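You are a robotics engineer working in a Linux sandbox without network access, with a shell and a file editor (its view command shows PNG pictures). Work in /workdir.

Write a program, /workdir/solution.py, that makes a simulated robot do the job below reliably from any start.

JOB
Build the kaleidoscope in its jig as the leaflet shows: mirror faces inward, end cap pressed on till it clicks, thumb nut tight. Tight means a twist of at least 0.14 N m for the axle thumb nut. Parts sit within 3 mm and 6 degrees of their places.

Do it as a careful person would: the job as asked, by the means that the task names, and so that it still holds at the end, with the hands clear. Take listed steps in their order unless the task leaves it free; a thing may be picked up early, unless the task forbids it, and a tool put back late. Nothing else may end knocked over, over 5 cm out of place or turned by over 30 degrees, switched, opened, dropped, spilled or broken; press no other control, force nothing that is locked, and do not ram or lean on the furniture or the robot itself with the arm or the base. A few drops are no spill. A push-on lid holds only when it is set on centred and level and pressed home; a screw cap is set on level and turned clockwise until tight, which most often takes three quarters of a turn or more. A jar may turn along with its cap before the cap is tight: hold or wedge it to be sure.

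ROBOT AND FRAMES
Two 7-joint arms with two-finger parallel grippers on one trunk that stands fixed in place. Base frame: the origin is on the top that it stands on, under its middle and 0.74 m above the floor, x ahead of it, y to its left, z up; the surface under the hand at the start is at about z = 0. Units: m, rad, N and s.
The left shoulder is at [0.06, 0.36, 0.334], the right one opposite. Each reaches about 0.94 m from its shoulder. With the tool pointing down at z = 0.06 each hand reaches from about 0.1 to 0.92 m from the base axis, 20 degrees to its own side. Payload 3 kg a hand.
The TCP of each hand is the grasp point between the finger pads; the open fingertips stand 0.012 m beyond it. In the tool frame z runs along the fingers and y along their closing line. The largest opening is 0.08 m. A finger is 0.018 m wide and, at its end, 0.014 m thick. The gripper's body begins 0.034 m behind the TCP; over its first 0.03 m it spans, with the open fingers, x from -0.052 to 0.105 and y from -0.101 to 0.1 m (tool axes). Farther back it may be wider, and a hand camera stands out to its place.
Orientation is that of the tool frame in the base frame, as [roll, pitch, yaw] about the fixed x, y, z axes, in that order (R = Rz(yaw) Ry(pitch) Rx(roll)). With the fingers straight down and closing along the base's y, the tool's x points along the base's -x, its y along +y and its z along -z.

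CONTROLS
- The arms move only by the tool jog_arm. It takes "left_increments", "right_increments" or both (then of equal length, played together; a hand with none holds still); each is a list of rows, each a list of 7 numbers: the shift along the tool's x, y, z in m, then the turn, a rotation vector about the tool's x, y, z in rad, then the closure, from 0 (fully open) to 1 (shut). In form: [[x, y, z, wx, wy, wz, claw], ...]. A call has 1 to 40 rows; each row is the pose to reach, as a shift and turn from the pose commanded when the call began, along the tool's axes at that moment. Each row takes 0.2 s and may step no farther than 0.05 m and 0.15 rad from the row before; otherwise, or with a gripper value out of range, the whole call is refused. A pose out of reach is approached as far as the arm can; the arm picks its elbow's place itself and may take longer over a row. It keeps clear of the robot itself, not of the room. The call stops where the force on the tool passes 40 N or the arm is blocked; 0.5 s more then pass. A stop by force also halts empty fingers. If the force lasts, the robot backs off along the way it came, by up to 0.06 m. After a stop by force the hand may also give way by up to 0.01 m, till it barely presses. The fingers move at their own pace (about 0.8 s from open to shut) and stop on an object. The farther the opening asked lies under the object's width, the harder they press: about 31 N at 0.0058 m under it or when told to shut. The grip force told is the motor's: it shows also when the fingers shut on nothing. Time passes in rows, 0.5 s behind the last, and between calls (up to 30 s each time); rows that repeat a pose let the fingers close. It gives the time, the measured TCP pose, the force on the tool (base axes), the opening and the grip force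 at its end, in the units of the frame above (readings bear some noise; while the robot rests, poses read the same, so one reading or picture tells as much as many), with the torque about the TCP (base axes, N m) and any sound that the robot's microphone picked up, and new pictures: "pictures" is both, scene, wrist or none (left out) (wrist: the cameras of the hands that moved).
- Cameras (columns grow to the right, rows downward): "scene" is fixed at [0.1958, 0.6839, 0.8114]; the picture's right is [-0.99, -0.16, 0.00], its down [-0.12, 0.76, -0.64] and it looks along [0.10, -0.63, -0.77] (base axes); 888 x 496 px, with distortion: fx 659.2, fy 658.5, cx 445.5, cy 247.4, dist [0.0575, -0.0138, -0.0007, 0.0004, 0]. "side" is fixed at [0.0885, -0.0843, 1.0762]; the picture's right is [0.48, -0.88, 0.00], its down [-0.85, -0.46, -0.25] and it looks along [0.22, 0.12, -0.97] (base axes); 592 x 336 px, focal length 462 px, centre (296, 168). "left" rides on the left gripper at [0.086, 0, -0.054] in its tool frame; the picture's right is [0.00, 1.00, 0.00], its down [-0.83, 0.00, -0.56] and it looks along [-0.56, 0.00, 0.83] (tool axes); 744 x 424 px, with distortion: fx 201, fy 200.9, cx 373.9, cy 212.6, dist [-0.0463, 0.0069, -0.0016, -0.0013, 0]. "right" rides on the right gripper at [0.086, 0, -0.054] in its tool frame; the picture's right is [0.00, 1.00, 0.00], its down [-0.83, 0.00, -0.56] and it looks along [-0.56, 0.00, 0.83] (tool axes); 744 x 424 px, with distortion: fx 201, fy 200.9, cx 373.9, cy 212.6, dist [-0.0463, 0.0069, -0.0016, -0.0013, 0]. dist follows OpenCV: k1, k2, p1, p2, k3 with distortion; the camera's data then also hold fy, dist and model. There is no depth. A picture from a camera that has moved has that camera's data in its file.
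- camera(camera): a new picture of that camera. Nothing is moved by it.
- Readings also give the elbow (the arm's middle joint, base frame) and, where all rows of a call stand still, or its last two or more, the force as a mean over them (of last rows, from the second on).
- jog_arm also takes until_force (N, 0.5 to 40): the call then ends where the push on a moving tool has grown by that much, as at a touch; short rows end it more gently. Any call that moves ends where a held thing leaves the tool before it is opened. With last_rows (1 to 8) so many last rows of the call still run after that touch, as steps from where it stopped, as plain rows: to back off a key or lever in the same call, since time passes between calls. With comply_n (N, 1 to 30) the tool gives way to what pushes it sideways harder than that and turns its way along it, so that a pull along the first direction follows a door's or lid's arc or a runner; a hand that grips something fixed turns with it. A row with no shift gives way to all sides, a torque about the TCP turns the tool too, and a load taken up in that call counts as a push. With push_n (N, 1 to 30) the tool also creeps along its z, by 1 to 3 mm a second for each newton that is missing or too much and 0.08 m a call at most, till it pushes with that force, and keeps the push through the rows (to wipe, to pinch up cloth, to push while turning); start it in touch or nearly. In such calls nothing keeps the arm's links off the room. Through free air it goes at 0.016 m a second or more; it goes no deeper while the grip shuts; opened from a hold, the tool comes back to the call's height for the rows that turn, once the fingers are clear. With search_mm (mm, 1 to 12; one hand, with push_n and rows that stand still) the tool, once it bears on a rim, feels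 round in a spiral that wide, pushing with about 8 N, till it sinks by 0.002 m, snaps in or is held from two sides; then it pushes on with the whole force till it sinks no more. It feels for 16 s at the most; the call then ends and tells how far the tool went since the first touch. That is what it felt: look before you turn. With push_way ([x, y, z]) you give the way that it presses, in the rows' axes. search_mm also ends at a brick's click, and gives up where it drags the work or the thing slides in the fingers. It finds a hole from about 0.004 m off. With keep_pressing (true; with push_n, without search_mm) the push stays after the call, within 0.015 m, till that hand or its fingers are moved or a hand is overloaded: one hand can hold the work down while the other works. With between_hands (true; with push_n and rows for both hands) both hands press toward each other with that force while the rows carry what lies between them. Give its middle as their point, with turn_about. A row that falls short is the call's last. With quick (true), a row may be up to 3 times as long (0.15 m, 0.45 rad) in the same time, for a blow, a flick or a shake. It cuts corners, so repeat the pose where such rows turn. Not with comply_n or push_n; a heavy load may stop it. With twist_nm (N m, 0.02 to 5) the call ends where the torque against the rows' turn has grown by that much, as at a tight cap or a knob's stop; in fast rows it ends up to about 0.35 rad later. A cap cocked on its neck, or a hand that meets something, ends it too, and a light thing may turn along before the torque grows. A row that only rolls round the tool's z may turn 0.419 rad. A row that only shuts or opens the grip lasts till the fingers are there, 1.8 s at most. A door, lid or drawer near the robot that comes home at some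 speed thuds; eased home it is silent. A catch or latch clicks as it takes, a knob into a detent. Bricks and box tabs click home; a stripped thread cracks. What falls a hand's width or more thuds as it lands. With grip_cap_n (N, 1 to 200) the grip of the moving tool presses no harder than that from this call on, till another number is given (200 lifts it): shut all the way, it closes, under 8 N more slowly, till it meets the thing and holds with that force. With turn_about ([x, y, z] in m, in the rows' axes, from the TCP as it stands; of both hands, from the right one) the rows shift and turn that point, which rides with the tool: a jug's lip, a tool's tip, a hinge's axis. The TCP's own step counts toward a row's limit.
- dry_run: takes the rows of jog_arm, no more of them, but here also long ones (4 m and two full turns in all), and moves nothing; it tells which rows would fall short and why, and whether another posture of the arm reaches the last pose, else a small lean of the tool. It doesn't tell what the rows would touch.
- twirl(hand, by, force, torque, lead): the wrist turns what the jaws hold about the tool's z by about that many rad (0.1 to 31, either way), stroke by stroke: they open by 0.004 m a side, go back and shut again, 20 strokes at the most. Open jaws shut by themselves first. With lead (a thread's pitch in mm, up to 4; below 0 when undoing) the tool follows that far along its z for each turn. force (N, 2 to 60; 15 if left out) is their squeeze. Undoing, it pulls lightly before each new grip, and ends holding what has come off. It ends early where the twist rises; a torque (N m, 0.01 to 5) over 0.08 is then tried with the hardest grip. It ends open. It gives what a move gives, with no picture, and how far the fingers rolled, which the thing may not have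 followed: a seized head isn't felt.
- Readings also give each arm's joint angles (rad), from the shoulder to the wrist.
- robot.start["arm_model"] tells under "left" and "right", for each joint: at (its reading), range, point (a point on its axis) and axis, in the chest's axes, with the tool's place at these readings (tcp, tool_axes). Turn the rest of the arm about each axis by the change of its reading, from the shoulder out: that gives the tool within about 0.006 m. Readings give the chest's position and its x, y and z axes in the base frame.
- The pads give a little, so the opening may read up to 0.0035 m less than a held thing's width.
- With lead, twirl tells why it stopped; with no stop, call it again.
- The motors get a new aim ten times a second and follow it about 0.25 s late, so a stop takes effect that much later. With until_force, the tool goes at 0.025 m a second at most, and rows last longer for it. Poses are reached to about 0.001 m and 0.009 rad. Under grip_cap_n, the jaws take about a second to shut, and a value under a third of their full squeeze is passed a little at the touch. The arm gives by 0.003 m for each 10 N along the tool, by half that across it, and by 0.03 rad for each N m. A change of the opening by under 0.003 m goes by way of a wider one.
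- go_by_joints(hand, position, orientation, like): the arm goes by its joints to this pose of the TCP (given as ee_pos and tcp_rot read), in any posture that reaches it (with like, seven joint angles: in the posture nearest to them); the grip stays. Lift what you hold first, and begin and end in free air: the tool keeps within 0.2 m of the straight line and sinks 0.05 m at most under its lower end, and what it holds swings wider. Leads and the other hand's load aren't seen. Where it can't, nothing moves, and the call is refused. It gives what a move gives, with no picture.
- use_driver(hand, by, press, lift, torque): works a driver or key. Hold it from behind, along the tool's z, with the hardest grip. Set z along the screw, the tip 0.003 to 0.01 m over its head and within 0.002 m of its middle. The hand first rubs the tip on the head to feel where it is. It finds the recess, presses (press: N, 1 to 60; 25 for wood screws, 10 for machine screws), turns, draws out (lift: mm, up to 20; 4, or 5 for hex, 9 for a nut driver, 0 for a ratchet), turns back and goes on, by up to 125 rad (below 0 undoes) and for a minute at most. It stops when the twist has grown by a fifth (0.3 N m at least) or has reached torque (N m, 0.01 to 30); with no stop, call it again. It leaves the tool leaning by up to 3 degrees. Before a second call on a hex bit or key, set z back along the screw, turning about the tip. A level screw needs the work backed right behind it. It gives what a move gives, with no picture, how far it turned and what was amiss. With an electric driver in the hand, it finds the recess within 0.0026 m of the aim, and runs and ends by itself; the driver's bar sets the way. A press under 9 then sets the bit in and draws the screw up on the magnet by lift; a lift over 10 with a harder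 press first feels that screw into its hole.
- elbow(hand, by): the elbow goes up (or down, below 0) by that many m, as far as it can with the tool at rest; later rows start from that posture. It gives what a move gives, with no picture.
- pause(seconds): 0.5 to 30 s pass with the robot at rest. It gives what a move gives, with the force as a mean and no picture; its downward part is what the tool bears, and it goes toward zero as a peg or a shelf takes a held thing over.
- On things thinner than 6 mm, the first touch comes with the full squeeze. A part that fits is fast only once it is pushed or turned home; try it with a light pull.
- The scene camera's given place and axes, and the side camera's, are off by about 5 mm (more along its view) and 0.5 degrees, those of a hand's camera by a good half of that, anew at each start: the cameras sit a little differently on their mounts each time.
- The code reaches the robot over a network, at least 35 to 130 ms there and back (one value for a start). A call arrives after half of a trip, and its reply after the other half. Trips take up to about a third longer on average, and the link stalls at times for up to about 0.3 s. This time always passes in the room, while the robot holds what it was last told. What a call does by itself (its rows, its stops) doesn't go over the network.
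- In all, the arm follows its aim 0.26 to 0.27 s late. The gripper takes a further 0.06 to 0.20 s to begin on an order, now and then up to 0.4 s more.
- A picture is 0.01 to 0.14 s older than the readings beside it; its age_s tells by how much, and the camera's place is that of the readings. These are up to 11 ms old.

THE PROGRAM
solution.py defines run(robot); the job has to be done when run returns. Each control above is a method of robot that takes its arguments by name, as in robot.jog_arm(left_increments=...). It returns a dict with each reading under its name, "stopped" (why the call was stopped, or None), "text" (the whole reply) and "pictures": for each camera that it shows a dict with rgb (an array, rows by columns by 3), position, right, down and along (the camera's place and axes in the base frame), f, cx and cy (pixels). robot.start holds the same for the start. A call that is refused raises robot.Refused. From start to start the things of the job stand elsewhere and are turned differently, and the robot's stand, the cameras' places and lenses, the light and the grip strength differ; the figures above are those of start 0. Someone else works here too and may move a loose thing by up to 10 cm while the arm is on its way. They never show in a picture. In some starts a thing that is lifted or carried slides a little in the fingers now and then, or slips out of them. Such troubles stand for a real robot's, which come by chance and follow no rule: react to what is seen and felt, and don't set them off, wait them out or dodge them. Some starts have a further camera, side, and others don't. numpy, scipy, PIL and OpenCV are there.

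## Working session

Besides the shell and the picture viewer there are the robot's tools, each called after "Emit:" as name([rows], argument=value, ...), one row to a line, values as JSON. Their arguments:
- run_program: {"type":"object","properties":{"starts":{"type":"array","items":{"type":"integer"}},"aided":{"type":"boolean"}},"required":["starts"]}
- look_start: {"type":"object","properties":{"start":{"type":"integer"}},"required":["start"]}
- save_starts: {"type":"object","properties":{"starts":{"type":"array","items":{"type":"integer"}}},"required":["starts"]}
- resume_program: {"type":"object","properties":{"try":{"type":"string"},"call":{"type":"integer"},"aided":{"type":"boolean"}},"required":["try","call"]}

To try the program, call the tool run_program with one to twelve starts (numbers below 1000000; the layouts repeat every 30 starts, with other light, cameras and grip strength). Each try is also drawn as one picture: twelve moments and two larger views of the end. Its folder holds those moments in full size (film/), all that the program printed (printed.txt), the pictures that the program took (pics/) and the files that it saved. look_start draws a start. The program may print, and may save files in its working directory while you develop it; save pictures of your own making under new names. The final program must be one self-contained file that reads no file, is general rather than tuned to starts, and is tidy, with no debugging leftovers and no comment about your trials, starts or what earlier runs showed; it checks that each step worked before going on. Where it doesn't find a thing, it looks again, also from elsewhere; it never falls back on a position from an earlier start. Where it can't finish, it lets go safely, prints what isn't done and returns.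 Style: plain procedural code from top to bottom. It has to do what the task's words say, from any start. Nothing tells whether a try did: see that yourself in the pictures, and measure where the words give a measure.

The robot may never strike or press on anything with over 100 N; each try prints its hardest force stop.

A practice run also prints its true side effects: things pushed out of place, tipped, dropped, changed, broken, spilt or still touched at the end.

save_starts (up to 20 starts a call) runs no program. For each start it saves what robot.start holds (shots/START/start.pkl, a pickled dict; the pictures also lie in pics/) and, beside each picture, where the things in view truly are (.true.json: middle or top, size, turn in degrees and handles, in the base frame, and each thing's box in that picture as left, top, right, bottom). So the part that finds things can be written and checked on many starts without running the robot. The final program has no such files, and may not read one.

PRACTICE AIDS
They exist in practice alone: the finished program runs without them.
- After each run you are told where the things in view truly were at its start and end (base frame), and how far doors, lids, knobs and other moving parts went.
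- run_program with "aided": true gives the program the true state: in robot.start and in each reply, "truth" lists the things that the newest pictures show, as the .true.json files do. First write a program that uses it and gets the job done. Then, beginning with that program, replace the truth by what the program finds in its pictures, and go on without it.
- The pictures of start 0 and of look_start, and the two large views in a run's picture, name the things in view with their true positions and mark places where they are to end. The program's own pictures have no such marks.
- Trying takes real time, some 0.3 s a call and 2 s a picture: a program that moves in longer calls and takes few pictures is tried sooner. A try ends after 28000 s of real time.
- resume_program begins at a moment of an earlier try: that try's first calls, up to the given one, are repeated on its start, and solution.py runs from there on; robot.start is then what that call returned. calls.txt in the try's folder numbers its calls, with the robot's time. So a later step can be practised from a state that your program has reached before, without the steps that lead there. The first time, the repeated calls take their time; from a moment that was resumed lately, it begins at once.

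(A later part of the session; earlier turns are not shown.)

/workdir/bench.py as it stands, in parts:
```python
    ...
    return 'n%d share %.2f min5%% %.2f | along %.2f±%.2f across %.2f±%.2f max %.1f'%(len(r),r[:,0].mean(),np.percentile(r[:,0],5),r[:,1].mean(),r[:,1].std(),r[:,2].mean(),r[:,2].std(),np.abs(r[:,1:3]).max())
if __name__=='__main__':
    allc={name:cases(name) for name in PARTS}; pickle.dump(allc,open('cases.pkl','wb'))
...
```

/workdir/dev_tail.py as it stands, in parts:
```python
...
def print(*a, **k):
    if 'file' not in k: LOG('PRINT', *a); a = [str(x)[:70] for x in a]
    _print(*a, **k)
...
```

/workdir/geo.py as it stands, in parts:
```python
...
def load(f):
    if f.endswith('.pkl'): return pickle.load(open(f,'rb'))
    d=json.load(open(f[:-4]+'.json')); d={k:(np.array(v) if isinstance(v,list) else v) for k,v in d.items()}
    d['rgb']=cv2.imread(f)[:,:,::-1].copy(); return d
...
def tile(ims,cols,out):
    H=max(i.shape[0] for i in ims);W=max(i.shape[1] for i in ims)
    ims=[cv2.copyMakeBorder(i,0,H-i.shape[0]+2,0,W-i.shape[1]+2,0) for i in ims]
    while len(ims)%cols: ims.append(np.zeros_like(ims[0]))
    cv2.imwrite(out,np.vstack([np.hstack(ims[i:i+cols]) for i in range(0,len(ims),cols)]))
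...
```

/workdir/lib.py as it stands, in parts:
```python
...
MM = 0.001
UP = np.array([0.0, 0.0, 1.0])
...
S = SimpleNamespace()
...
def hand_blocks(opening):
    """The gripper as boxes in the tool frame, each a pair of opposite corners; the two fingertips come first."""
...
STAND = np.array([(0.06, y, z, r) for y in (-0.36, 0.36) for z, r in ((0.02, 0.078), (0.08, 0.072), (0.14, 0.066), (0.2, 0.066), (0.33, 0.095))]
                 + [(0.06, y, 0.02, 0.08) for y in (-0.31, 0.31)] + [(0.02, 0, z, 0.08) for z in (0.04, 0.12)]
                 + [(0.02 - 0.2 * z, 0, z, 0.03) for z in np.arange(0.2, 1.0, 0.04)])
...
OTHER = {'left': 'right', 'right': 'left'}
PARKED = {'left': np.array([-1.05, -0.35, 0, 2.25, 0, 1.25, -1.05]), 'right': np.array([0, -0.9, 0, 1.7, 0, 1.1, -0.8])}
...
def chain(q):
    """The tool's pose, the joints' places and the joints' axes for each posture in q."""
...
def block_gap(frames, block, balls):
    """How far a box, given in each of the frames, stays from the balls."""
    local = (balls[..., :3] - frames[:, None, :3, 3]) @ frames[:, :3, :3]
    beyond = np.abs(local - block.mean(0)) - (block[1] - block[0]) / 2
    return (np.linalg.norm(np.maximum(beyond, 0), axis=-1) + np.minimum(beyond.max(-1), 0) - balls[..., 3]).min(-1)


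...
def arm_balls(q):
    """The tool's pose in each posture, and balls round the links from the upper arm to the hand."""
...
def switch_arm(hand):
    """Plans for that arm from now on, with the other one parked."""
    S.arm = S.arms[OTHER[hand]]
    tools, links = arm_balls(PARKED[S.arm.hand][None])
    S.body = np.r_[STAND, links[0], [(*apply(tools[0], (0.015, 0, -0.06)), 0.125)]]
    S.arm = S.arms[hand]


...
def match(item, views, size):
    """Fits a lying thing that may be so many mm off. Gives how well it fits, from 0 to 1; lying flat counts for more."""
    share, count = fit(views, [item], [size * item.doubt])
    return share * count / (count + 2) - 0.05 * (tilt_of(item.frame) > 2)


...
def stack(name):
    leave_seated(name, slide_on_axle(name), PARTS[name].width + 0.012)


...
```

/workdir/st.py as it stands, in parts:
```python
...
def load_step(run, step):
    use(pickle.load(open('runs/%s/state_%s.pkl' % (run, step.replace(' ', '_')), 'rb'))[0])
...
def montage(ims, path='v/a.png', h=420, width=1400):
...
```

```bash
cd /workdir && cat > r1.py <<'E'
from st import *
import glob,re
load_step('037_start3','spacer')
def nums(s): return np.array([float(x) for x in s.replace(',',' ').split()])
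acc={'left':[],'right':[]}; ref={'left':[],'right':[]}; jg={'left':[],'right':[]}
for f in glob.glob('runs/03[2-9]*/log.txt')+glob.glob('runs/04*/log.txt'):
    for l in open(f):
        m=re.match(r'\s+\d+ (go_|jog)([LR]?) t\S+ \[([^\]]*)\] \[([^\]]*)\]',l)
        if m: (acc if m[1]=='go_' else jg)['left' if m[2]=='L' else 'right'].append(nums(m[4]))
        m=re.match(r'\s+- REFUSED go_by_joints (\w+) \[([^\]]*)\] \[([^\]]*)\] from \[([^\]]*)\]',l)
        if m and np.abs(nums(m[3])-nums(m[4])).max()<0.2: ref[m[1]].append(nums(m[3]))
        m=re.search(r"REFUSED.*'like': \[([^\]]*)\]",l)
        if m: ref.setdefault('old',[]).append(nums(m[1]))
print({k:(len(acc.get(k,[])),len(ref[k])) for k in ref})
pickle.dump((acc,ref,jg),open('refusals.pkl','wb'))
def feats(h,Q):
    switch_arm(h); tools,links=arm_balls(Q)
    D=np.linalg.norm(links[:,:,None,:3]-S.body[:,:3],axis=-1)-links[:,:,None,3]-S.body[:,3]
    own=np.abs(S.body[:,1]-S.arm.point[0,1])<=0.1
    D[:,:6,own]=9
    H=np.array([[block_gap(tools,b,S.body[j:j+1]) for j in range(len(S.body))] for b in hand_blocks(.03)]).transpose(2,0,1)
    return np.concatenate([D,H],1),tools
for h in ('left','right'):
    for name,Q in (('acc',acc[h]),('ref',ref[h]),('jog',jg[h])):
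        if not len(Q): continue
        Q=np.unique(np.array(Q),axis=0); D,T=feats(h,Q); m=D.reshape(len(Q),-1).min(1); o=np.argsort(m)
        print(h,name)
        for i in (o[:7] if name!='ref' else o[::max(1,len(o)//16)]):
            a,b=np.unravel_index(D[i].argmin(),D[i].shape); print('   %.0f'%(m[i]*1000),a,S.body[b],(T[i,:3,3]*1000).round(),Q[i])
E
python r1.py; grep -h REFUSED runs/032_start5/log.txt | head -3 | cut -c1-400
```

```text
{'left': (456, 43), 'right': (1595, 17), 'old': (0, 71)}
left acc
   2 18 [ 0.06 -0.36  0.33  0.1 ] [ 205. -326.  290.] [ 0.71  0.71  0.86  1.4  -0.38  1.27 -1.59]
   6 17 [ 0.06 -0.36  0.33  0.1 ] [ 264. -388.  255.] [ 1.01  0.95  0.59  0.92 -0.49  1.39 -0.73]
   10 17 [ 0.06 -0.36  0.33  0.1 ] [ 263. -389.  208.] [ 0.99  0.98  0.59  1.   -0.52  1.29  0.35]
   10 18 [ 0.06 -0.36  0.33  0.1 ] [ 213. -320.  268.] [ 0.98  0.6   0.45  1.43 -0.14  1.22 -1.72]
   10 17 [ 0.06 -0.36  0.33  0.1 ] [ 267. -387.  206.] [ 0.99  0.98  0.58  1.   -0.51  1.29 -0.71]
   11 17 [ 0.06 -0.36  0.33  0.1 ] [ 266. -387.  259.] [ 1.01  0.95  0.59  0.91 -0.49  1.4   0.33]
   11 18 [ 0.06 -0.36  0.33  0.1 ] [ 208. -328.  233.] [ 0.71  0.77  0.83  1.46 -0.41  1.16 -1.58]
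left ref
   16 10 [ 0.06 -0.36  0.33  0.1 ] [ 191. -336.  127.] [ 1.39  0.75 -0.05  1.49  0.25  0.95 -1.94]
   17 17 [ 0.06 -0.36  0.33  0.1 ] [ 245. -383.  176.] [ 1.    0.96  0.55  1.11 -0.49  1.2  -0.92]
   18 9 [ 0.06 -0.36  0.33  0.1 ] [ 192. -253.   86.] [ 1.28  0.59  0.08  1.91 -0.07  0.65 -1.83]
   19 18 [ 0.06 -0.36  0.33  0.1 ] [ 189. -254.  187.] [ 1.27  0.41  0.1   1.9  -0.05  0.84 -1.32]
   23 10 [ 0.06 -0.36  0.33  0.1 ] [ 196. -256.  174.] [ 1.27  0.44  0.09  1.89 -0.05  0.82 -1.15]
   26 17 [ 0.06 -0.36  0.33  0.1 ] [ 251. -388.  159.] [ 1.    1.01  0.56  1.07 -0.52  1.19 -0.86]
   29 18 [ 0.06 -0.36  0.33  0.1 ] [ 204. -256.  189.] [ 1.23  0.42  0.12  1.88 -0.06  0.85 -1.61]
   30 18 [ 0.06 -0.36  0.33  0.1 ] [ 218. -324.  174.] [ 0.92  0.75  0.52  1.47 -0.26  1.08 -1.69]
   31 10 [ 0.06 -0.36  0.33  0.1 ] [ 209. -325.  152.] [ 0.94  0.76  0.49  1.51 -0.22  1.   -1.7 ]
   32 20 [ 0.06 -0.36  0.33  0.1 ] [ 246. -402.  141.] [ 1.01  1.11  0.62  0.96 -0.59  1.22  0.64]
   34 10 [ 0.06 -0.36  0.33  0.1 ] [ 206. -249.  137.] [ 1.23  0.49  0.11  1.92 -0.07  0.74 -1.76]
   36 9 [ 0.06 -0.36  0.33  0.1 ] [ 249. -354.   89.] [ 1.26  0.89  0.07  1.35 -0.07  0.9  -2.32]
   38 10 [ 0.06 -0.36  0.33  0.1 ] [ 250. -351.  171.] [ 0.98  0.82  0.47  1.34 -0.41  1.08 -1.13]
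   39 10 [ 0.06 -0.36  0.33  0.1 ] [ 223. -316.  153.] [ 0.93  0.78  0.5   1.46 -0.27  1.1  -1.65]
   45 9 [ 0.06 -0.36  0.33  0.1 ] [ 218. -320.  102.] [ 1.14  0.77  0.21  1.55  0.01  0.87 -1.86]
   46 9 [ 0.06 -0.36  0.33  0.1 ] [ 215. -273.  118.] [ 1.13  0.61  0.2   1.78 -0.02  0.8  -1.75]
   49 10 [ 0.06 -0.36  0.33  0.1 ] [ 237. -289.  157.] [ 1.47  0.59 -0.2   1.7   0.2   0.88 -1.7 ]
   50 10 [ 0.06 -0.36  0.33  0.1 ] [ 237. -283.  153.] [ 1.48  0.58 -0.21  1.73  0.2   0.86 -1.95]
   57 9 [ 0.06 -0.36  0.33  0.1 ] [ 245. -273.  119.] [ 1.49  0.62 -0.23  1.77  0.22  0.78 -2.21]
   58 17 [ 0.06 -0.36  0.33  0.1 ] [ 246. -274.  164.] [ 1.43  0.54 -0.17  1.76  0.16  0.86 -2.13]
left jog
   14 16 [ 0.06 -0.31  0.02  0.08] [ 148. -135.   29.] [ 1.33  0.49  0.07  2.3  -0.9   0.45 -1.72]
   14 16 [ 0.06 -0.31  0.02  0.08] [ 148. -135.   29.] [ 1.33  0.49  0.07  2.3  -0.91  0.45 -1.72]
   18 9 [ 0.06 -0.36  0.33  0.1 ] [ 194. -254.   90.] [ 1.01  0.62  0.36  1.9  -0.33  0.68 -1.14]
   18 18 [ 0.06 -0.36  0.33  0.1 ] [ 197. -258.  213.] [ 1.29  0.38  0.07  1.87 -0.04  0.89 -1.24]
   24 18 [ 0.06 -0.31  0.02  0.08] [ 194. -258.   34.] [ 1.05  0.74  0.31  1.86 -0.38  0.59 -1.11]
   24 16 [ 0.06 -0.31  0.02  0.08] [ 148. -136.   59.] [ 1.31  0.41  0.1   2.33 -0.85  0.49 -1.78]
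   26 17 [ 0.06 -0.36  0.33  0.1 ] [ 265. -387.  157.] [ 0.98  1.04  0.59  1.03 -0.56  1.22  0.11]
right acc
   6 18 [0.02 0.   0.12 0.08] [162.  -1.  89.] [ 0.91  0.07  0.36  2.81 -0.11  0.26 -1.77]
   14 16 [0.02 0.   0.12 0.08] [144. -99.  90.] [ 1.   -0.08  0.19  2.92  0.48  0.62  0.55]
   19 19 [0.02 0.   0.12 0.08] [240.  31. 105.] [ 1.7   0.18 -0.69  2.67 -1.18  0.02  1.58]
   20 16 [0.02 0.   0.12 0.08] [148. -93. 103.] [ 0.98 -0.09  0.18  2.87  0.43  0.73  0.59]
   22 17 [0.02 0.   0.12 0.08] [175. -72.  84.] [ 1.05 -0.04  0.15  2.99  0.02  0.2  -2.22]
   23 18 [0.02 0.   0.12 0.08] [161.  -2. 137.] [ 0.95 -0.12  0.37  2.82  0.1   0.43 -1.92]
   23 18 [0.02 0.   0.12 0.08] [145. -97.  91.] [ 0.5   0.02  0.56  2.81 -2.57 -0.04  1.54]
right ref
   22 16 [ 0.06 -0.36  0.14  0.07] [ 235. -283.   91.] [-1.12  0.34  1.53  2.86  2.58 -0.32 -1.06]
   23 18 [ 0.06 -0.36  0.14  0.07] [ 196. -334.   75.] [-0.89  0.29  1.27  2.94  2.47 -0.34  1.05]
   32 16 [ 0.06 -0.36  0.14  0.07] [ 247. -282.   87.] [-0.77  0.17  1.28  2.83  2.68 -0.27 -0.9 ]
   34 16 [ 0.06 -0.36  0.14  0.07] [ 250. -284.   86.] [-0.82  0.19  1.31  2.83  2.65 -0.27 -0.92]
   40 7 [ 0.06 -0.36  0.33  0.1 ] [ 341. -480.   87.] [ 0.85 -0.24 -1.51  2.95 -0.9   0.31 -2.66]
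   40 6 [ 0.06 -0.36  0.33  0.1 ] [ 210. -105.  191.] [-1.04  1.31  1.88  2.91 -1.21  1.38  1.29]
   43 17 [0.06 0.36 0.33 0.1 ] [290. 226. 280.] [-1.26 -0.22  2.49  2.09 -0.49  0.6  -1.86]
   45 6 [ 0.06 -0.36  0.33  0.1 ] [218. -96. 175.] [-1.03  1.15  1.84  2.89 -1.21  1.23  1.08]
   46 17 [0.06 0.36 0.33 0.1 ] [293. 226. 280.] [ 0.26  0.37  1.08  2.03 -1.05  0.87 -1.55]
   47 17 [0.06 0.36 0.33 0.1 ] [294. 226. 281.] [ 0.05  0.73  1.44  2.   -1.37  1.18 -1.44]
   47 17 [0.06 0.36 0.33 0.1 ] [295. 225. 280.] [ 0.48  0.27  0.82  2.04 -0.92  0.79 -1.61]
   48 17 [0.06 0.36 0.33 0.1 ] [295. 225. 281.] [ 1.68  0.2  -0.45  2.08 -0.57  0.62 -1.81]
   48 17 [0.06 0.36 0.33 0.1 ] [295. 226. 281.] [ 0.81  0.21  0.46  2.05 -0.8   0.72 -1.67]
   48 17 [0.06 0.36 0.33 0.1 ] [295. 224. 279.] [-0.75 -0.45  1.94  2.11  0.    0.54 -2.19]
   50 6 [ 0.06 -0.36  0.33  0.1 ] [221. -93. 181.] [-1.    1.21  1.84  2.87 -1.22  1.3   1.18]
right jog
   2 18 [0.02 0.   0.12 0.08] [158.  -7.  52.] [ 0.98  0.21  0.24  2.79 -0.32  0.16 -1.62]
   4 19 [0.02 0.   0.12 0.08] [147. -96.  32.] [0.99 0.2  0.19 2.83 0.53 0.49 0.49]
   4 19 [0.02 0.   0.12 0.08] [148. -93.  52.] [0.99 0.12 0.18 2.84 0.5  0.56 0.52]
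   5 19 [0.02 0.   0.12 0.08] [150. -97.  32.] [0.99 0.2  0.18 2.83 0.53 0.49 0.49]
   7 18 [0.02 0.   0.12 0.08] [163.  -2.  28.] [ 1.09  0.31  0.1   2.75 -0.43  0.08 -1.53]
   9 18 [0.02 0.   0.12 0.08] [164.  -2.  89.] [ 0.87  0.07  0.39  2.81 -0.12  0.26 -1.76]
   13 17 [0.02 0.   0.12 0.08] [144. -97.  59.] [1.   0.07 0.19 2.88 0.53 0.54 0.47]
  111 REFUSED go_by_joints {'hand': 'right', 'position': [0.165, -0.254, 0.096], 'like': [-0.551, -0.611, 1.799, 2.856, -2.696, -0.447, -0.491], 'orientation': [2.738, 0.265, 1.218]} from [-0.35 -0.65  1.45  2.76 -1.72  0.15  0.17] it found no way there; nothing moved
  112 REFUSED go_by_joints {'hand': 'right', 'position': [0.306, -0.048, 0.207], 'like': [-0.096, -0.691, 1.146, 2.863, -1.355, 0.123, -0.296], 'orientation': [-2.566, -0.763, -0.627]} from [-0.35 -0.65  1.45  2.76 -1.72  0.15  0.17] it found no way there; nothing moved
  115 REFUSED go_by_joints {'hand': 'right', 'position': [0.306, -0.048, 0.208], 'like': [-0.095, -0.689, 1.144, 2.863, -1.353, 0.125, -0.296], 'orientation': [-2.564, -0.762, -0.631]} from [-0.35 -0.65  1.45  2.76 -1.72  0.15  0.17] it found no way there; nothing moved
```

```bash
cd /workdir && cat > r2.py <<'E'
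from st import *
load_step('037_start3','spacer')
acc,ref,jg=pickle.load(open('refusals.pkl','rb'))
def pts(h,Q):
    switch_arm(h); T,p,a=chain(np.array(Q)); 
    P={'z%d'%d:T[:,:3,3]-d*MM*T[:,:3,2] for d in range(0,300,10)}
    P['wrist']=p[:,4]
    return P,T
def other(h):
    switch_arm(OTHER[h]); T,p,a=chain(PARKED[OTHER[h]][None]); s=p[0,1]; u=a[0,2]*S.arm.sense; w=a[0,1]
    O={'col%d'%z:np.r_[s[:2],z*MM] for z in range(0,400,20)}
    O.update({'up%d'%d:s+d*MM*u for d in range(20,320,20)})
    O.update({'ax%d'%d:s+d*MM*w for d in range(-100,101,20)})
    return O
res=[]
A,TA=pts('left',acc['left']); R,TR=pts('left',ref['left']); O=other('left')
for k in A:
    for o in O:
        da=np.linalg.norm(A[k]-O[o],axis=1); dr=np.linalg.norm(R[k]-O[o],axis=1)
        best=min((( (da<t).sum()+(dr>=t).sum()),t) for t in dr+1e-4)
        res.append((best[0],k,o,round(best[1],3)))
print(sorted(res)[:12])
k,o=sorted(res)[0][1:3]
da=np.linalg.norm(A[k]-O[o],axis=1); dr=np.linalg.norm(R[k]-O[o],axis=1)
print(np.sort(da)[:25]*1000, np.sort(dr)*1000)
O=other('right'); A,TA=pts('right',acc['right']); R,TR=pts('right',ref['right'])
print(np.sort(np.linalg.norm(A[k]-O[o],axis=1))[:10]*1000,np.sort(np.linalg.norm(R[k]-O[o],axis=1))*1000)
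E
python r2.py
```

```text
[(np.int64(11), 'wrist', 'ax80', np.float64(0.187)), (np.int64(12), 'wrist', 'ax60', np.float64(0.195)), (np.int64(18), 'z130', 'col240', np.float64(0.198)), (np.int64(18), 'z180', 'col280', np.float64(0.207)), (np.int64(18), 'z190', 'col300', np.float64(0.204)), (np.int64(18), 'z200', 'col280', np.float64(0.214)), (np.int64(19), 'z130', 'col260', np.float64(0.193)), (np.int64(19), 'z140', 'col240', np.float64(0.203)), (np.int64(19), 'z170', 'col280', np.float64(0.204)), (np.int64(19), 'z190', 'col280', np.float64(0.21)), (np.int64(19), 'z200', 'col300', np.float64(0.207)), (np.int64(19), 'z220', 'col320', np.float64(0.208))]
[173.35 175.17 179.27 180.97 182.74 185.18 186.07 188.23 188.25 188.38 188.85 189.89 190.41 190.8  191.2  192.25 192.95 193.26 193.68 194.47 195.04 195.46 195.87 196.05 197.33] [138.11 168.62 168.62 169.03 170.84 171.41 171.98 174.   174.46 175.31 175.59 176.49 176.91 178.75 178.75 179.   179.54 179.7  179.7  183.   183.42 183.47 183.47 183.6  184.27 185.43 185.84 186.05 186.16 186.2  186.42
 186.42 186.42 186.42 186.42 186.42 186.89 187.05 187.15 188.79 195.15 196.58 196.58]
[345.51 345.51 345.51 346.42 346.73 350.79 351.56 352.81 365.07 365.07] [362.95 362.95 381.55 386.19 392.52 392.52 395.01 397.3  401.08 632.1  634.13 642.18 693.82 698.71 715.24 719.56 935.75]
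```

```bash
cd /workdir && cat > r3.py <<'E'
from st import *
import glob,re
load_step('037_start3','spacer')
def nums(s): return np.array([float(x) for x in s.replace(',',' ').split()])
D=[]
for f in glob.glob('runs/03[2-9]*/log.txt')+glob.glob('runs/04*/log.txt'):
    last=None
    for l in open(f):
        m=re.match(r'\s+\d+ (go_|jog)([LR]?) t\S+ \[([^\]]*)\] \[([^\]]*)\]',l)
        if m:
            D.append(('left' if m[2]=='L' else 'right',m[1]+('short' if 'meet the robot' in l else ''),nums(m[4]),last if last is not None else nums(m[4]),f)); last=nums(m[4])
        m=re.match(r'\s+- REFUSED go_by_joints (\w+) \[([^\]]*)\] \[([^\]]*)\] from \[([^\]]*)\]',l)
        if m: D.append((m[1],'ref',nums(m[3]),nums(m[4]),f))
        m=re.search(r"REFUSED.*'like': \[([^\]]*)\].*from \[([^\]]*)\]",l)
        if m: D.append(('right','ref',nums(m[1]),nums(m[2]),f))
def model(Q):
    T,p,a=chain(Q); a=a.copy(); a[:,::2]*=S.arm.sense
    sh,el,wr=p[:,1],p[:,3],p[:,4]; kn=p[:,6]-0.107*a[:,6]
    L={'base0':(sh*(1,1,0)+(0,0,.03),.075),'base1':(sh*(1,1,0)+(0,0,.09),.065),'base2':(sh*(1,1,0)+(0,0,.16),.056),'base3':(sh*(1,1,0)+(0,0,.22),.056),
       'sh+':(sh+.072*a[:,1],.057),'sh-':(sh-.072*a[:,1],.057),'sh':(sh,.057),'sh+d':(sh+.04*a[:,1]-.07*UP,.057),'sh-d':(sh-.04*a[:,1]-.07*UP,.057),
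       'up1':(sh+.14*a[:,2],.057),'up2':(sh+.22*a[:,2],.057),'el+':(el+.056*a[:,3],.057),'el-':(el-.056*a[:,3],.057),
       'fo1':(wr-.3*a[:,4],.057),'fo2':(wr-.21*a[:,4],.057),'fo3':(wr-.12*a[:,4]+.07*a[:,5],.04),'wr+':(wr+.075*a[:,5],.055),'wr':(wr,.052),
       'kn-':(kn-.035*a[:,6],.047),'kn+':(kn+.02*a[:,6],.047),'fl':(kn+.08*a[:,6],.047)}
    return T,list(L),np.stack([np.c_[c,np.full(len(Q),r)] for c,r in L.values()],1)
def gaps(h,Q):
    switch_arm(OTHER[h]); _,names,O=model(PARKED[OTHER[h]][None]); O=O[0]
    switch_arm(h); T,_,L=model(Q)
    post=STAND[12:]
    O=np.r_[O,post]; on=['o_'+n for n in names]+['post%d'%i for i in range(len(post))]
    O=np.concatenate([np.tile(O,(len(Q),1,1)),L[:,:11]],1); on+=['own_'+n for n in names[:11]]
    G=np.linalg.norm(L[:,9:,None,:3]-O[:,None,:,:3],axis=-1)-L[:,9:,None,3]-O[:,None,:,3]
    G[:,:6,-11:]=9
    H=np.stack([np.stack([block_gap(T,b,O[:,j:j+1]) for j in range(O.shape[1])],1) for b in hand_blocks(.03)],1)
    return np.concatenate([G,H],1),names[9:]+['tip','tip','fin','fin','body1','body2','brk','cam','camarm'],on,T
if __name__=='__main__':
  for h in ('left','right'):
    for kind in ('go_','ref','jog','jogshort'):
        d=[x for x in D if x[0]==h and x[1]==kind and (kind!='ref' or np.abs(x[2]-x[3]).max()<.35)]
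        if not d: continue
        Q,ix=np.unique(np.array([x[2] for x in d]).round(2),axis=0,return_index=True); G,an,bn,T=gaps(h,Q); m=G.reshape(len(Q),-1).min(1); o=np.argsort(m)
        m0=gaps(h,np.array([d[i][3] for i in ix]))[0].reshape(len(Q),-1).min(1)
        print(h,kind,len(Q))
        for i in (o[:12 if kind=='go_' else 4] if kind!='ref' else o[::max(1,len(o)//22)]):
            a,b=np.unravel_index(G[i].argmin(),G[i].shape); print('   %.0f (from %.0f)'%(m[i]*1000,m0[i]*1000),an[a],bn[b],(T[i,:3,3]*1000).round(),Q[i])
E
python r3.py | sed 's/  */ /g'
```

```text
left go_ 407
 24 (from 24) brk o_sh+ [ 197. -258. 213.] [ 1.29 0.38 0.07 1.87 -0.04 0.89 -1.24]
 24 (from 31) brk o_sh+ [ 196. -254. 247.] [ 1.28 0.33 0.08 1.85 -0.03 0.97 -1.33]
 28 (from 33) brk o_sh+ [ 199. -253. 219.] [ 1.21 0.37 0.15 1.87 -0.07 0.92 -1.71]
 31 (from 37) brk o_sh+ [ 201. -256. 256.] [ 1.2 0.33 0.16 1.83 -0.06 0.99 -1.66]
 33 (from 47) brk o_sh+ [ 204. -248. 235.] [ 1.2 0.34 0.15 1.87 -0.06 0.95 -1.76]
 34 (from 36) body2 o_sh- [ 255. -392. 228.] [ 1.01 0.99 0.61 0.93 -0.52 1.36 0.48]
 34 (from 35) kn- o_sh+ [ 193. -254. 88.] [ 1.02 0.62 0.35 1.9 -0.32 0.68 -1.15]
 34 (from 43) body2 o_sh+d [ 166. -142. 150.] [ 1.21 0.2 0.2 2.35 -0.59 0.64 -1.84]
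 35 (from 34) body2 o_sh- [ 257. -391. 274.] [ 1.05 0.98 0.6 0.81 -0.51 1.48 0.45]
 35 (from 34) kn+ o_sh+ [ 193. -252. 137.] [ 0.97 0.53 0.41 1.91 -0.29 0.77 -1.17]
 35 (from 24) kn+ o_sh+ [ 194. -255. 138.] [ 0.99 0.53 0.39 1.9 -0.27 0.77 -1.18]
 36 (from 36) body2 o_sh-d [ 257. -393. 176.] [ 1. 1.04 0.6 0.98 -0.55 1.27 0.5 ]
left ref 49
 24 (from 80) body2 o_sh-d [ 246. -402. 141.] [ 1.01 1.11 0.62 0.96 -0.59 1.22 -0.41]
 25 (from 83) body2 o_sh-d [ 246. -402. 141.] [ 1.01 1.11 0.62 0.96 -0.59 1.22 0.37]
 27 (from 83) body2 o_sh-d [ 246. -402. 141.] [ 1.01 1.11 0.62 0.96 -0.59 1.22 -0.15]
 28 (from 90) body2 o_base3 [ 230. -283. 142.] [ 1.57 0.6 -0.29 1.75 0.23 0.82 -2.59]
 30 (from 24) brk o_sh+ [ 189. -254. 187.] [ 1.27 0.41 0.1 1.9 -0.05 0.84 -1.32]
 31 (from 72) brk o_base2 [ 193. -332. 122.] [ 0.88 0.86 0.6 1.49 -0.33 0.97 -1.63]
 34 (from 55) kn- o_sh+ [ 192. -253. 86.] [ 1.28 0.59 0.08 1.91 -0.07 0.65 -1.57]
 34 (from 45) kn+ o_sh+ [ 193. -255. 139.] [ 1.15 0.5 0.22 1.91 -0.15 0.75 -1.52]
 35 (from 24) kn+ o_sh+ [ 195. -256. 141.] [ 1.27 0.49 0.09 1.91 -0.06 0.74 -1.05]
 38 (from 87) cam o_sh+d [ 246. -402. 141.] [ 1.01 1.11 0.62 0.96 -0.59 1.22 0.64]
 41 (from 33) brk o_sh+d [ 204. -256. 189.] [ 1.23 0.42 0.12 1.88 -0.06 0.85 -1.61]
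 47 (from 64) brk o_base3 [ 209. -325. 152.] [ 0.94 0.76 0.49 1.51 -0.22 1. -1.7 ]
 48 (from 45) brk o_base3 [ 208. -325. 142.] [ 0.81 0.83 0.66 1.52 -0.38 0.99 -1.61]
 50 (from 61) brk o_base3 [ 212. -325. 174.] [ 1.11 0.69 0.26 1.49 0.01 1.04 -1.83]
 52 (from 53) brk o_base3 [ 218. -324. 174.] [ 0.92 0.75 0.52 1.47 -0.26 1.08 -1.69]
 55 (from 84) brk o_base2 [ 218. -320. 102.] [ 1.14 0.77 0.21 1.55 0.01 0.87 -1.86]
 57 (from 53) brk o_base3 [ 219. -313. 160.] [ 1.14 0.66 0.21 1.57 0. 0.97 -1.81]
 58 (from 66) brk o_sh+d [ 218. -279. 165.] [ 1.13 0.55 0.2 1.74 0. 0.9 -1.77]
 60 (from 73) brk o_base3 [ 223. -316. 153.] [ 0.93 0.78 0.5 1.46 -0.27 1.1 -1.65]
 63 (from 86) brk o_sh+d [ 215. -273. 118.] [ 1.13 0.61 0.2 1.78 -0.02 0.8 -1.75]
 66 (from 135) wr o_sh+ [ 249. -354. 89.] [ 1.26 0.89 0.07 1.35 -0.07 0.9 -2.32]
 67 (from 69) wr o_sh+ [ 237. -283. 153.] [ 1.48 0.58 -0.21 1.73 0.2 0.86 -1.95]
 68 (from 78) brk o_base2 [ 229. -313. 138.] [ 1.03 0.72 0.33 1.56 -0.11 0.94 -1.8 ]
 74 (from 69) brk o_sh+d [ 240. -281. 170.] [ 1.4 0.55 -0.13 1.72 0.15 0.9 -1.89]
 85 (from 78) body2 o_base3 [ 251. -267. 171.] [ 1.41 0.52 -0.16 1.77 0.15 0.88 -2.18]
left jog 127
 24 (from 24) brk o_sh+ [ 197. -258. 213.] [ 1.29 0.38 0.07 1.87 -0.04 0.89 -1.24]
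 28 (from 28) brk post1 [ 148. -135. 29.] [ 1.33 0.49 0.07 2.3 -0.91 0.45 -1.72]
 28 (from 32) brk post1 [ 148. -135. 29.] [ 1.33 0.49 0.07 2.3 -0.9 0.45 -1.72]
 29 (from 50) body2 o_sh+ [ 216. -152. 234.] [ 1.13 0.07 0.21 2.28 -0.46 0.77 -2.06]
left jogshort 1
 45 (from 106) brk o_base2 [ 206. -326. 92.] [ 0.84 0.91 0.62 1.51 -0.41 0.92 -1.61]
right go_ 1486
 2 (from 60) body2 o_sh- [262. 258. 239.] [1.15 0.88 0.13 0.94 0.02 1.9 0.22]
 6 (from 23) brk post1 [162. -1. 89.] [ 0.91 0.07 0.36 2.81 -0.11 0.26 -1.77]
 11 (from 17) body2 o_sh- [293. 223. 277.] [-1.11 -0.26 2.33 2.09 -0.41 0.6 -1.93]
 14 (from 165) body1 post1 [144. -99. 90.] [ 1. -0.08 0.19 2.92 0.48 0.62 0.55]
 17 (from 21) body2 o_sh- [297. 219. 276.] [-1.05 -0.28 2.26 2.09 -0.36 0.61 -1.95]
 18 (from 128) body2 o_sh- [292. 216. 286.] [ 1.12 0.15 0.13 2.1 -0.71 0.67 -1.73]
 19 (from 32) body2 o_sh- [294. 224. 295.] [ 0.6 0.21 0.69 2.04 -0.82 0.78 -1.68]
 19 (from 37) cam post1 [240. 31. 105.] [ 1.7 0.18 -0.69 2.67 -1.18 0.02 1.58]
 20 (from 36) body2 o_sh- [287. 209. 299.] [ 0.95 0.14 0.33 2.06 -0.65 0.81 -1.81]
 20 (from 4) body1 post1 [148. -93. 103.] [ 0.98 -0.09 0.18 2.87 0.43 0.73 0.59]
 21 (from 32) body2 o_sh- [294. 217. 287.] [ 0.84 0.17 0.42 2.08 -0.75 0.71 -1.7 ]
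 21 (from 32) body2 o_sh- [302. 217. 280.] [-1. -0.29 2.2 2.09 -0.34 0.61 -1.98]
right ref 17
 10 (from 21) body2 o_sh- [290. 226. 280.] [-1.26 -0.22 2.49 2.09 -0.49 0.6 -1.86]
 13 (from 24) body2 o_sh- [293. 226. 280.] [ 0.26 0.37 1.08 2.03 -1.05 0.87 -1.55]
 14 (from 49) body2 o_sh- [294. 226. 281.] [ 0.05 0.73 1.44 2. -1.37 1.18 -1.44]
 14 (from 19) body2 o_sh- [295. 225. 280.] [ 0.48 0.27 0.82 2.04 -0.92 0.79 -1.61]
 15 (from 32) body2 o_sh- [295. 225. 281.] [ 1.68 0.2 -0.45 2.08 -0.57 0.62 -1.81]
 15 (from 93) body2 o_sh- [296. 222. 274.] [ 1.16 0.19 0.09 2.07 -0.71 0.68 -1.73]
 15 (from 43) body2 o_sh- [295. 226. 281.] [ 0.81 0.21 0.46 2.05 -0.8 0.72 -1.67]
 15 (from 50) body2 o_sh- [295. 224. 279.] [-0.75 -0.45 1.94 2.11 0. 0.54 -2.19]
 19 (from 39) fo3 own_sh+ [222. -95. 142.] [-0.97 1.17 1.69 2.88 -1.35 1.22 1.16]
 19 (from 44) wr+ own_sh- [ 341. -480. 87.] [ 0.85 -0.24 -1.51 2.95 -0.9 0.31 -2.66]
 19 (from 85) kn- own_sh+ [ 196. -334. 75.] [-0.89 0.29 1.27 2.94 2.47 -0.34 1.05]
 23 (from 59) fo3 own_sh+ [ 210. -105. 191.] [-1.04 1.31 1.88 2.91 -1.21 1.38 1.29]
 24 (from 42) kn- own_sh+ [ 235. -283. 91.] [-1.12 0.34 1.53 2.86 2.58 -0.32 -1.06]
 26 (from 46) fo3 own_sh+ [218. -96. 175.] [-1.03 1.15 1.84 2.89 -1.21 1.23 1.08]
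 30 (from 39) fo3 own_sh+ [221. -93. 181.] [-1. 1.21 1.84 2.87 -1.22 1.3 1.18]
 35 (from 38) kn- own_sh+ [ 247. -282. 87.] [-0.77 0.17 1.28 2.83 2.68 -0.27 -0.9 ]
 36 (from 35) kn- own_sh+ [ 250. -284. 86.] [-0.82 0.19 1.31 2.83 2.65 -0.27 -0.92]
right jog 1095
 2 (from 6) brk post1 [158. -7. 52.] [ 0.98 0.21 0.24 2.79 -0.32 0.16 -1.62]
 4 (from 13) cam post1 [147. -96. 32.] [0.99 0.2 0.19 2.83 0.53 0.49 0.49]
 4 (from 5) cam post1 [148. -93. 52.] [0.99 0.12 0.18 2.84 0.5 0.56 0.52]
 5 (from 4) cam post1 [150. -97. 32.] [0.99 0.2 0.18 2.83 0.53 0.49 0.49]
```

```bash
cd /workdir && cat > r4.py <<'E'
from r3 import *
def P(h,Q):
    switch_arm(h); T,p,a=chain(Q); a=a.copy(); a[:,::2]*=S.arm.sense
    out={}
    for d in range(-100,101,25):
        for b in range(0,400,50): out['wr%d,%d'%(d,b)]=p[:,4]+d*MM*a[:,5]-b*MM*a[:,4]
        out['el%d'%d]=p[:,3]+d*MM*a[:,3]
    return out
h='left'
A=np.unique(np.array([x[2] for x in D if x[0]==h and x[1]=='go_']),axis=0); R=np.unique(np.array([x[2] for x in D if x[0]==h and x[1]=='ref' and np.abs(x[2]-x[3]).max()<.35]).round(2),axis=0)
R=R[gaps(h,R)[0].reshape(len(R),-1).min(1)>.04]
PA,PR=P(h,A),P(h,R); res=[]
O=np.array([(x,y,z) for x in np.arange(-.1,.16,.02) for y in np.arange(-.44,.3,.02) for z in np.arange(0,.8,.04)])
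for k in PA:
    da=np.linalg.norm(PA[k][:,None]-O,axis=-1); dr=np.linalg.norm(PR[k][:,None]-O,axis=-1)
    t=np.sort(da,0)[1]; err=(dr>t).sum(0); j=err.argmin(); res.append((int(err[j]),k,O[j].round(2).tolist(),round(t[j],3)))
print(len(R)); [print(r) for r in sorted(res)[:14]]
E
python r4.py | sed 's/  */ /g'
```

```text
29
(3, 'wr-50,0', [0.1, -0.26, 0.36], np.float64(0.098))
(4, 'wr-100,0', [0.06, -0.26, 0.36], np.float64(0.087))
(4, 'wr-75,0', [0.08, -0.26, 0.36], np.float64(0.092))
(5, 'wr-25,0', [0.14, -0.24, 0.36], np.float64(0.08))
(10, 'wr-50,50', [0.08, -0.22, 0.4], np.float64(0.103))
(10, 'wr-75,50', [0.04, -0.24, 0.4], np.float64(0.122))
(10, 'wr0,0', [0.14, -0.26, 0.36], np.float64(0.106))
(11, 'wr-100,50', [0.08, -0.22, 0.4], np.float64(0.059))
(11, 'wr-25,50', [0.1, -0.22, 0.4], np.float64(0.108))
(12, 'wr0,50', [0.12, -0.22, 0.4], np.float64(0.113))
(14, 'wr-100,100', [0.1, -0.18, 0.44], np.float64(0.036))
(14, 'wr25,100', [0.14, -0.18, 0.44], np.float64(0.11))
(15, 'wr-25,100', [0.12, -0.18, 0.4], np.float64(0.084))
(15, 'wr0,100', [-0.08, -0.3, 0.4], np.float64(0.329))
```

```bash
cd /workdir && cat > r5.py <<'E'
from r3 import *
ims=[]
def draw(pic,qs):
    im=np.ascontiguousarray(pic['rgb'][...,::-1]); im=cv2.resize(im,None,fx=1.5,fy=1.5)
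    R=np.array([pic['right'],pic['down'],pic['along']])
    for h,q in qs.items():
        switch_arm(h); T,names,L=model(np.array(q)[None])
        for n,b in zip(names,L[0]):
            c=R@(b[:3]-pic['position'])
            if c[2]>.1: cv2.circle(im,tuple((1.5*(c[:2]/c[2]*pic['f']+(pic['cx'],pic['cy']))).astype(int)),int(1.5*b[3]/c[2]*pic['f']),(0,0,255) if n in('wr+','fo3') else (0,200,0),1)
    return im
for s in (0,3):
    st=pickle.load(open('shots/%d/start.pkl'%s,'rb'))
    for c in st['pictures']:
        if c in('scene','side'): ims.append(draw(st['pictures'][c],{h:st[h+'_joint angles'] for h in PARKED}))
montage(ims[:4],h=520,width=1900)
E
python r5.py
```

```text
(no output)
```

View /workdir/v/a.png

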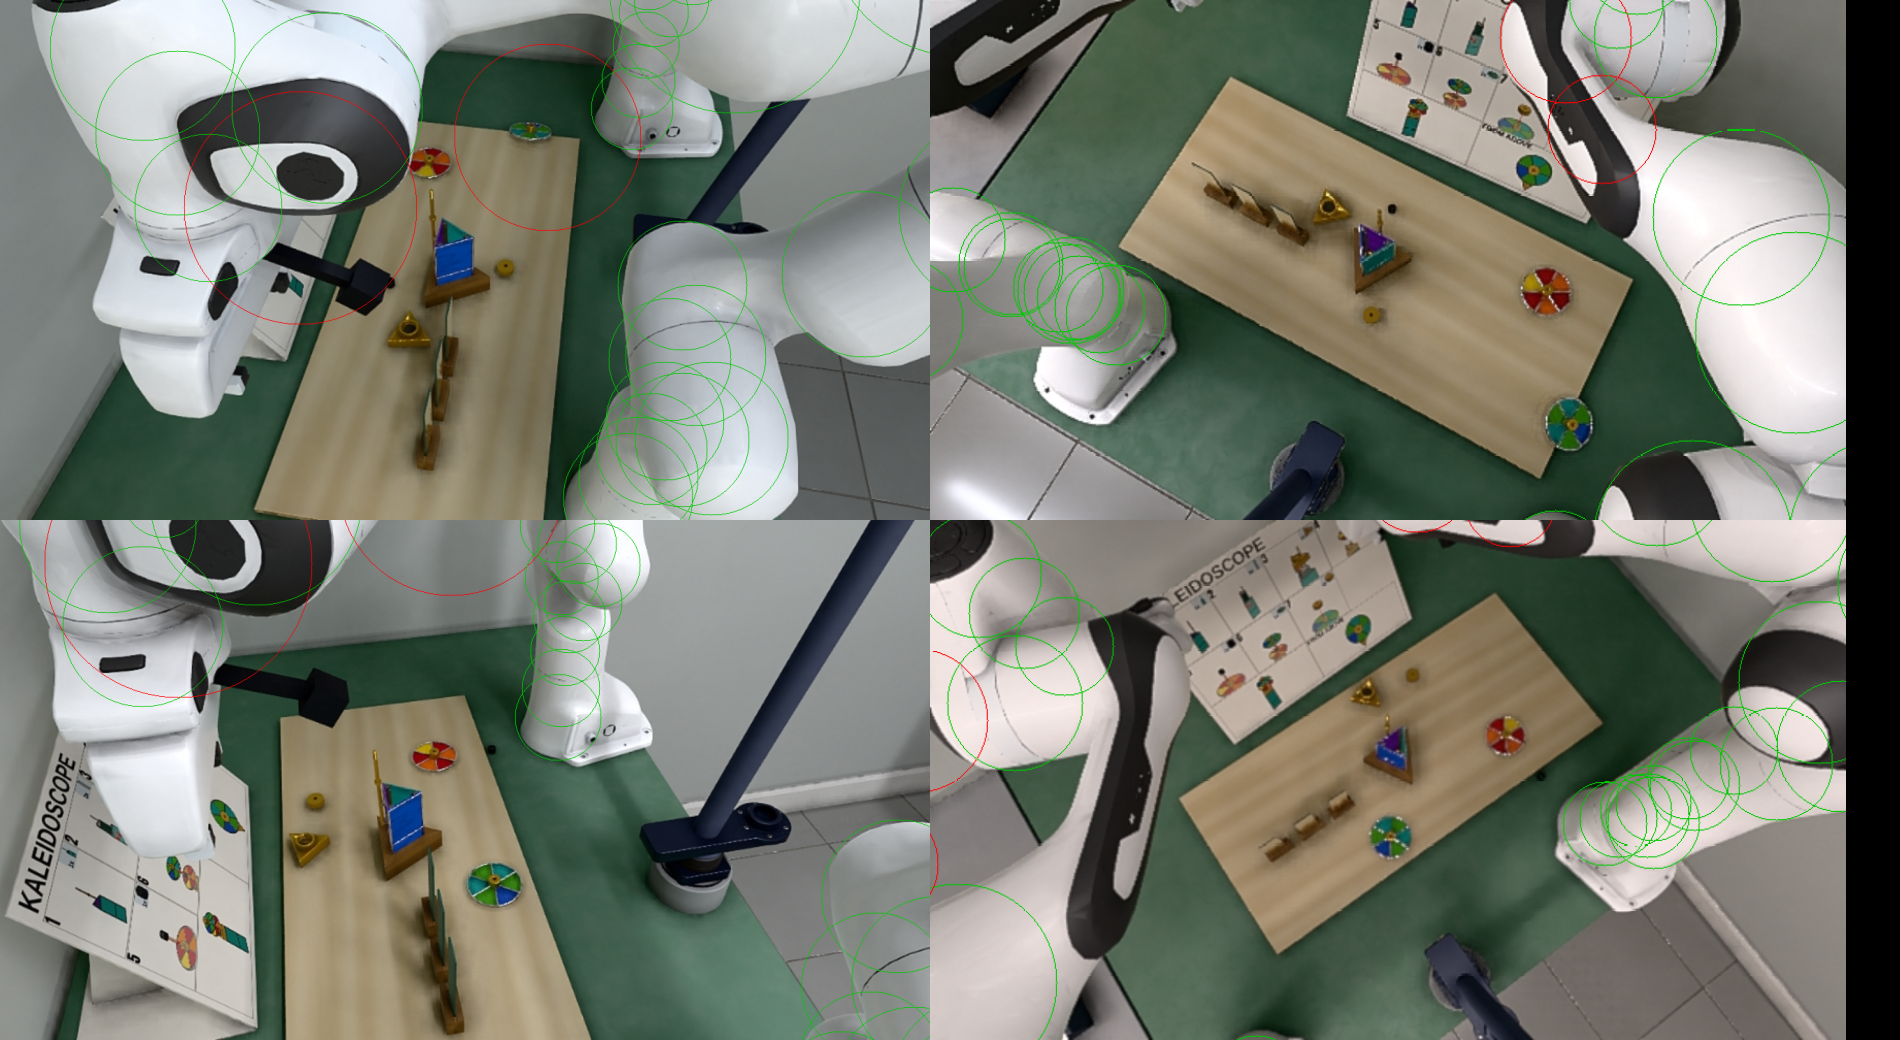

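```bash
cd /workdir && sed -i 's/a\[:,::2\]\*=S.arm.sense$/a[:,[0,2,4,5,6]]*=S.arm.sense/' r3.py && python r3.py | sed 's/  */ /g' | awk '/^left/{on=1} /^right/{on=0} on'
```

```text
left go_ 407
 4 (from 10) wr+ o_sh+ [ 267. -338. 103.] [ 1.25 0.83 0.04 1.42 -0.03 0.89 -2.42]
 5 (from 6) wr+ o_sh+ [ 251. -352. 86.] [ 1.06 0.93 0.34 1.34 -0.34 0.93 -2.19]
 5 (from 53) wr+ o_sh+ [ 211. -338. 96.] [ 0.8 0.98 0.71 1.43 -0.52 0.99 -1.59]
 6 (from 4) wr+ o_sh+ [ 269. -335. 153.] [ 1.24 0.75 0.05 1.42 -0.04 0.98 -2.42]
 10 (from 41) wr+ o_sh+ [ 274. -329. 111.] [ 1.23 0.8 0.05 1.45 -0.04 0.9 -2.32]
 12 (from 32) wr+ o_sh+ [ 263. -389. 158.] [ 0.99 1.03 0.57 1.04 -0.54 1.2 -0.69]
 12 (from 33) wr+ o_sh+ [ 260. -389. 159.] [ 0.98 1.04 0.6 1.03 -0.56 1.22 0.11]
 12 (from 25) wr+ o_sh+ [ 256. -338. 181.] [ 0.97 0.76 0.45 1.41 -0.39 1.06 -1.2 ]
 14 (from 18) wr+ post5 [ 149. -135. 141.] [ 1.23 0.2 0.21 2.38 -0.65 0.62 -1.97]
 14 (from 34) wr+ o_sh+ [ 262. -390. 159.] [ 0.99 1.04 0.58 1.02 -0.54 1.22 -0.17]
 14 (from 36) wr+ o_sh+ [ 244. -302. 125.] [ 1.08 0.7 0.23 1.61 -0.02 0.88 -1.88]
 14 (from 34) wr+ o_sh+ [ 263. -388. 157.] [ 1. 1.03 0.55 1.03 -0.51 1.21 0.62]
left ref 49
 -44 (from 26) wr+ o_sh+ [ 191. -336. 127.] [ 1.39 0.75 -0.05 1.49 0.25 0.95 -1.94]
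 -22 (from 65) wr+ o_sh+ [ 230. -283. 142.] [ 1.57 0.6 -0.29 1.75 0.23 0.82 -2.59]
 -10 (from 14) wr+ o_sh+ [ 218. -320. 102.] [ 1.14 0.77 0.21 1.55 0.01 0.87 -1.86]
 -8 (from 65) wr+ o_sh+ [ 249. -354. 89.] [ 1.26 0.89 0.07 1.35 -0.07 0.9 -2.32]
 -8 (from 38) wr+ o_sh+ [ 237. -283. 153.] [ 1.48 0.58 -0.21 1.73 0.2 0.86 -1.95]
 -5 (from 54) wr+ o_sh+ [ 214. -337. 145.] [ 1. 0.79 0.42 1.45 -0.17 1. -1.76]
 -2 (from 41) wr+ o_sh+ [ 219. -313. 160.] [ 1.14 0.66 0.21 1.57 0. 0.97 -1.81]
 -0 (from 4) wr+ o_sh+ [ 262. -346. 98.] [ 1.24 0.86 0.07 1.38 -0.07 0.9 -2.49]
 0 (from 54) wr+ o_sh+ [ 246. -402. 141.] [ 1.01 1.11 0.62 0.96 -0.59 1.22 -0.15]
 0 (from 56) wr+ o_sh+ [ 246. -402. 141.] [ 1.01 1.11 0.62 0.96 -0.59 1.22 0.64]
 0 (from 58) wr+ o_sh+ [ 246. -402. 141.] [ 1.01 1.11 0.62 0.96 -0.59 1.22 0.11]
 3 (from 27) wr+ o_sh+ [ 251. -388. 159.] [ 1. 1.01 0.56 1.07 -0.52 1.19 -0.86]
 4 (from 15) wr+ o_sh+ [ 245. -383. 176.] [ 1. 0.96 0.55 1.11 -0.49 1.2 -0.92]
 5 (from 4) wr+ o_sh+ [ 208. -325. 142.] [ 0.81 0.83 0.66 1.52 -0.38 0.99 -1.61]
 5 (from 51) wr+ o_sh+ [ 212. -325. 174.] [ 1.11 0.69 0.26 1.49 0.01 1.04 -1.83]
 7 (from 50) wr+ o_sh+ [ 223. -316. 153.] [ 0.93 0.78 0.5 1.46 -0.27 1.1 -1.65]
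 7 (from 35) wr+ o_sh+ [ 248. -267. 157.] [ 1.49 0.54 -0.24 1.79 0.2 0.84 -2.53]
 10 (from 27) wr+ o_sh+ [ 221. -303. 176.] [ 1.13 0.61 0.21 1.61 0.01 0.98 -1.8 ]
 10 (from 31) wr+ o_sh+ [ 218. -279. 165.] [ 1.13 0.55 0.2 1.74 0. 0.9 -1.77]
 11 (from 45) wr+ o_sh+ [ 193. -255. 139.] [ 1.15 0.5 0.22 1.91 -0.15 0.75 -1.52]
 12 (from 50) wr+ o_sh+ [ 192. -253. 86.] [ 1.28 0.59 0.08 1.91 -0.07 0.65 -1.83]
 12 (from 31) wr+ o_sh+ [ 254. -395. 167.] [ 0.97 1.08 0.68 0.97 -0.63 1.28 0.47]
 14 (from 29) wr+ o_sh+ [ 236. -286. 191.] [ 1.38 0.52 -0.1 1.71 0.13 0.92 -1.94]
 17 (from 24) wr+ o_sh+ [ 251. -267. 171.] [ 1.41 0.52 -0.16 1.77 0.15 0.88 -2.18]
 21 (from 33) wr+ o_sh+ [ 204. -256. 189.] [ 1.23 0.42 0.12 1.88 -0.06 0.85 -1.61]
left jog 127
 -15 (from 6) wr+ post1 [ 148. -135. 29.] [ 1.33 0.49 0.07 2.3 -0.9 0.45 -1.72]
 -15 (from -15) wr+ post1 [ 148. -135. 29.] [ 1.33 0.49 0.07 2.3 -0.91 0.45 -1.72]
 4 (from 4) wr+ o_sh+ [ 206. -326. 92.] [ 0.84 0.91 0.62 1.51 -0.41 0.92 -1.61]
 6 (from 5) wr+ o_sh+d [ 249. -353. 53.] [ 1.07 0.99 0.33 1.32 -0.35 0.89 -2.19]
left jogshort 1
 4 (from 38) wr+ o_sh+ [ 206. -326. 92.] [ 0.84 0.91 0.62 1.51 -0.41 0.92 -1.61]
```

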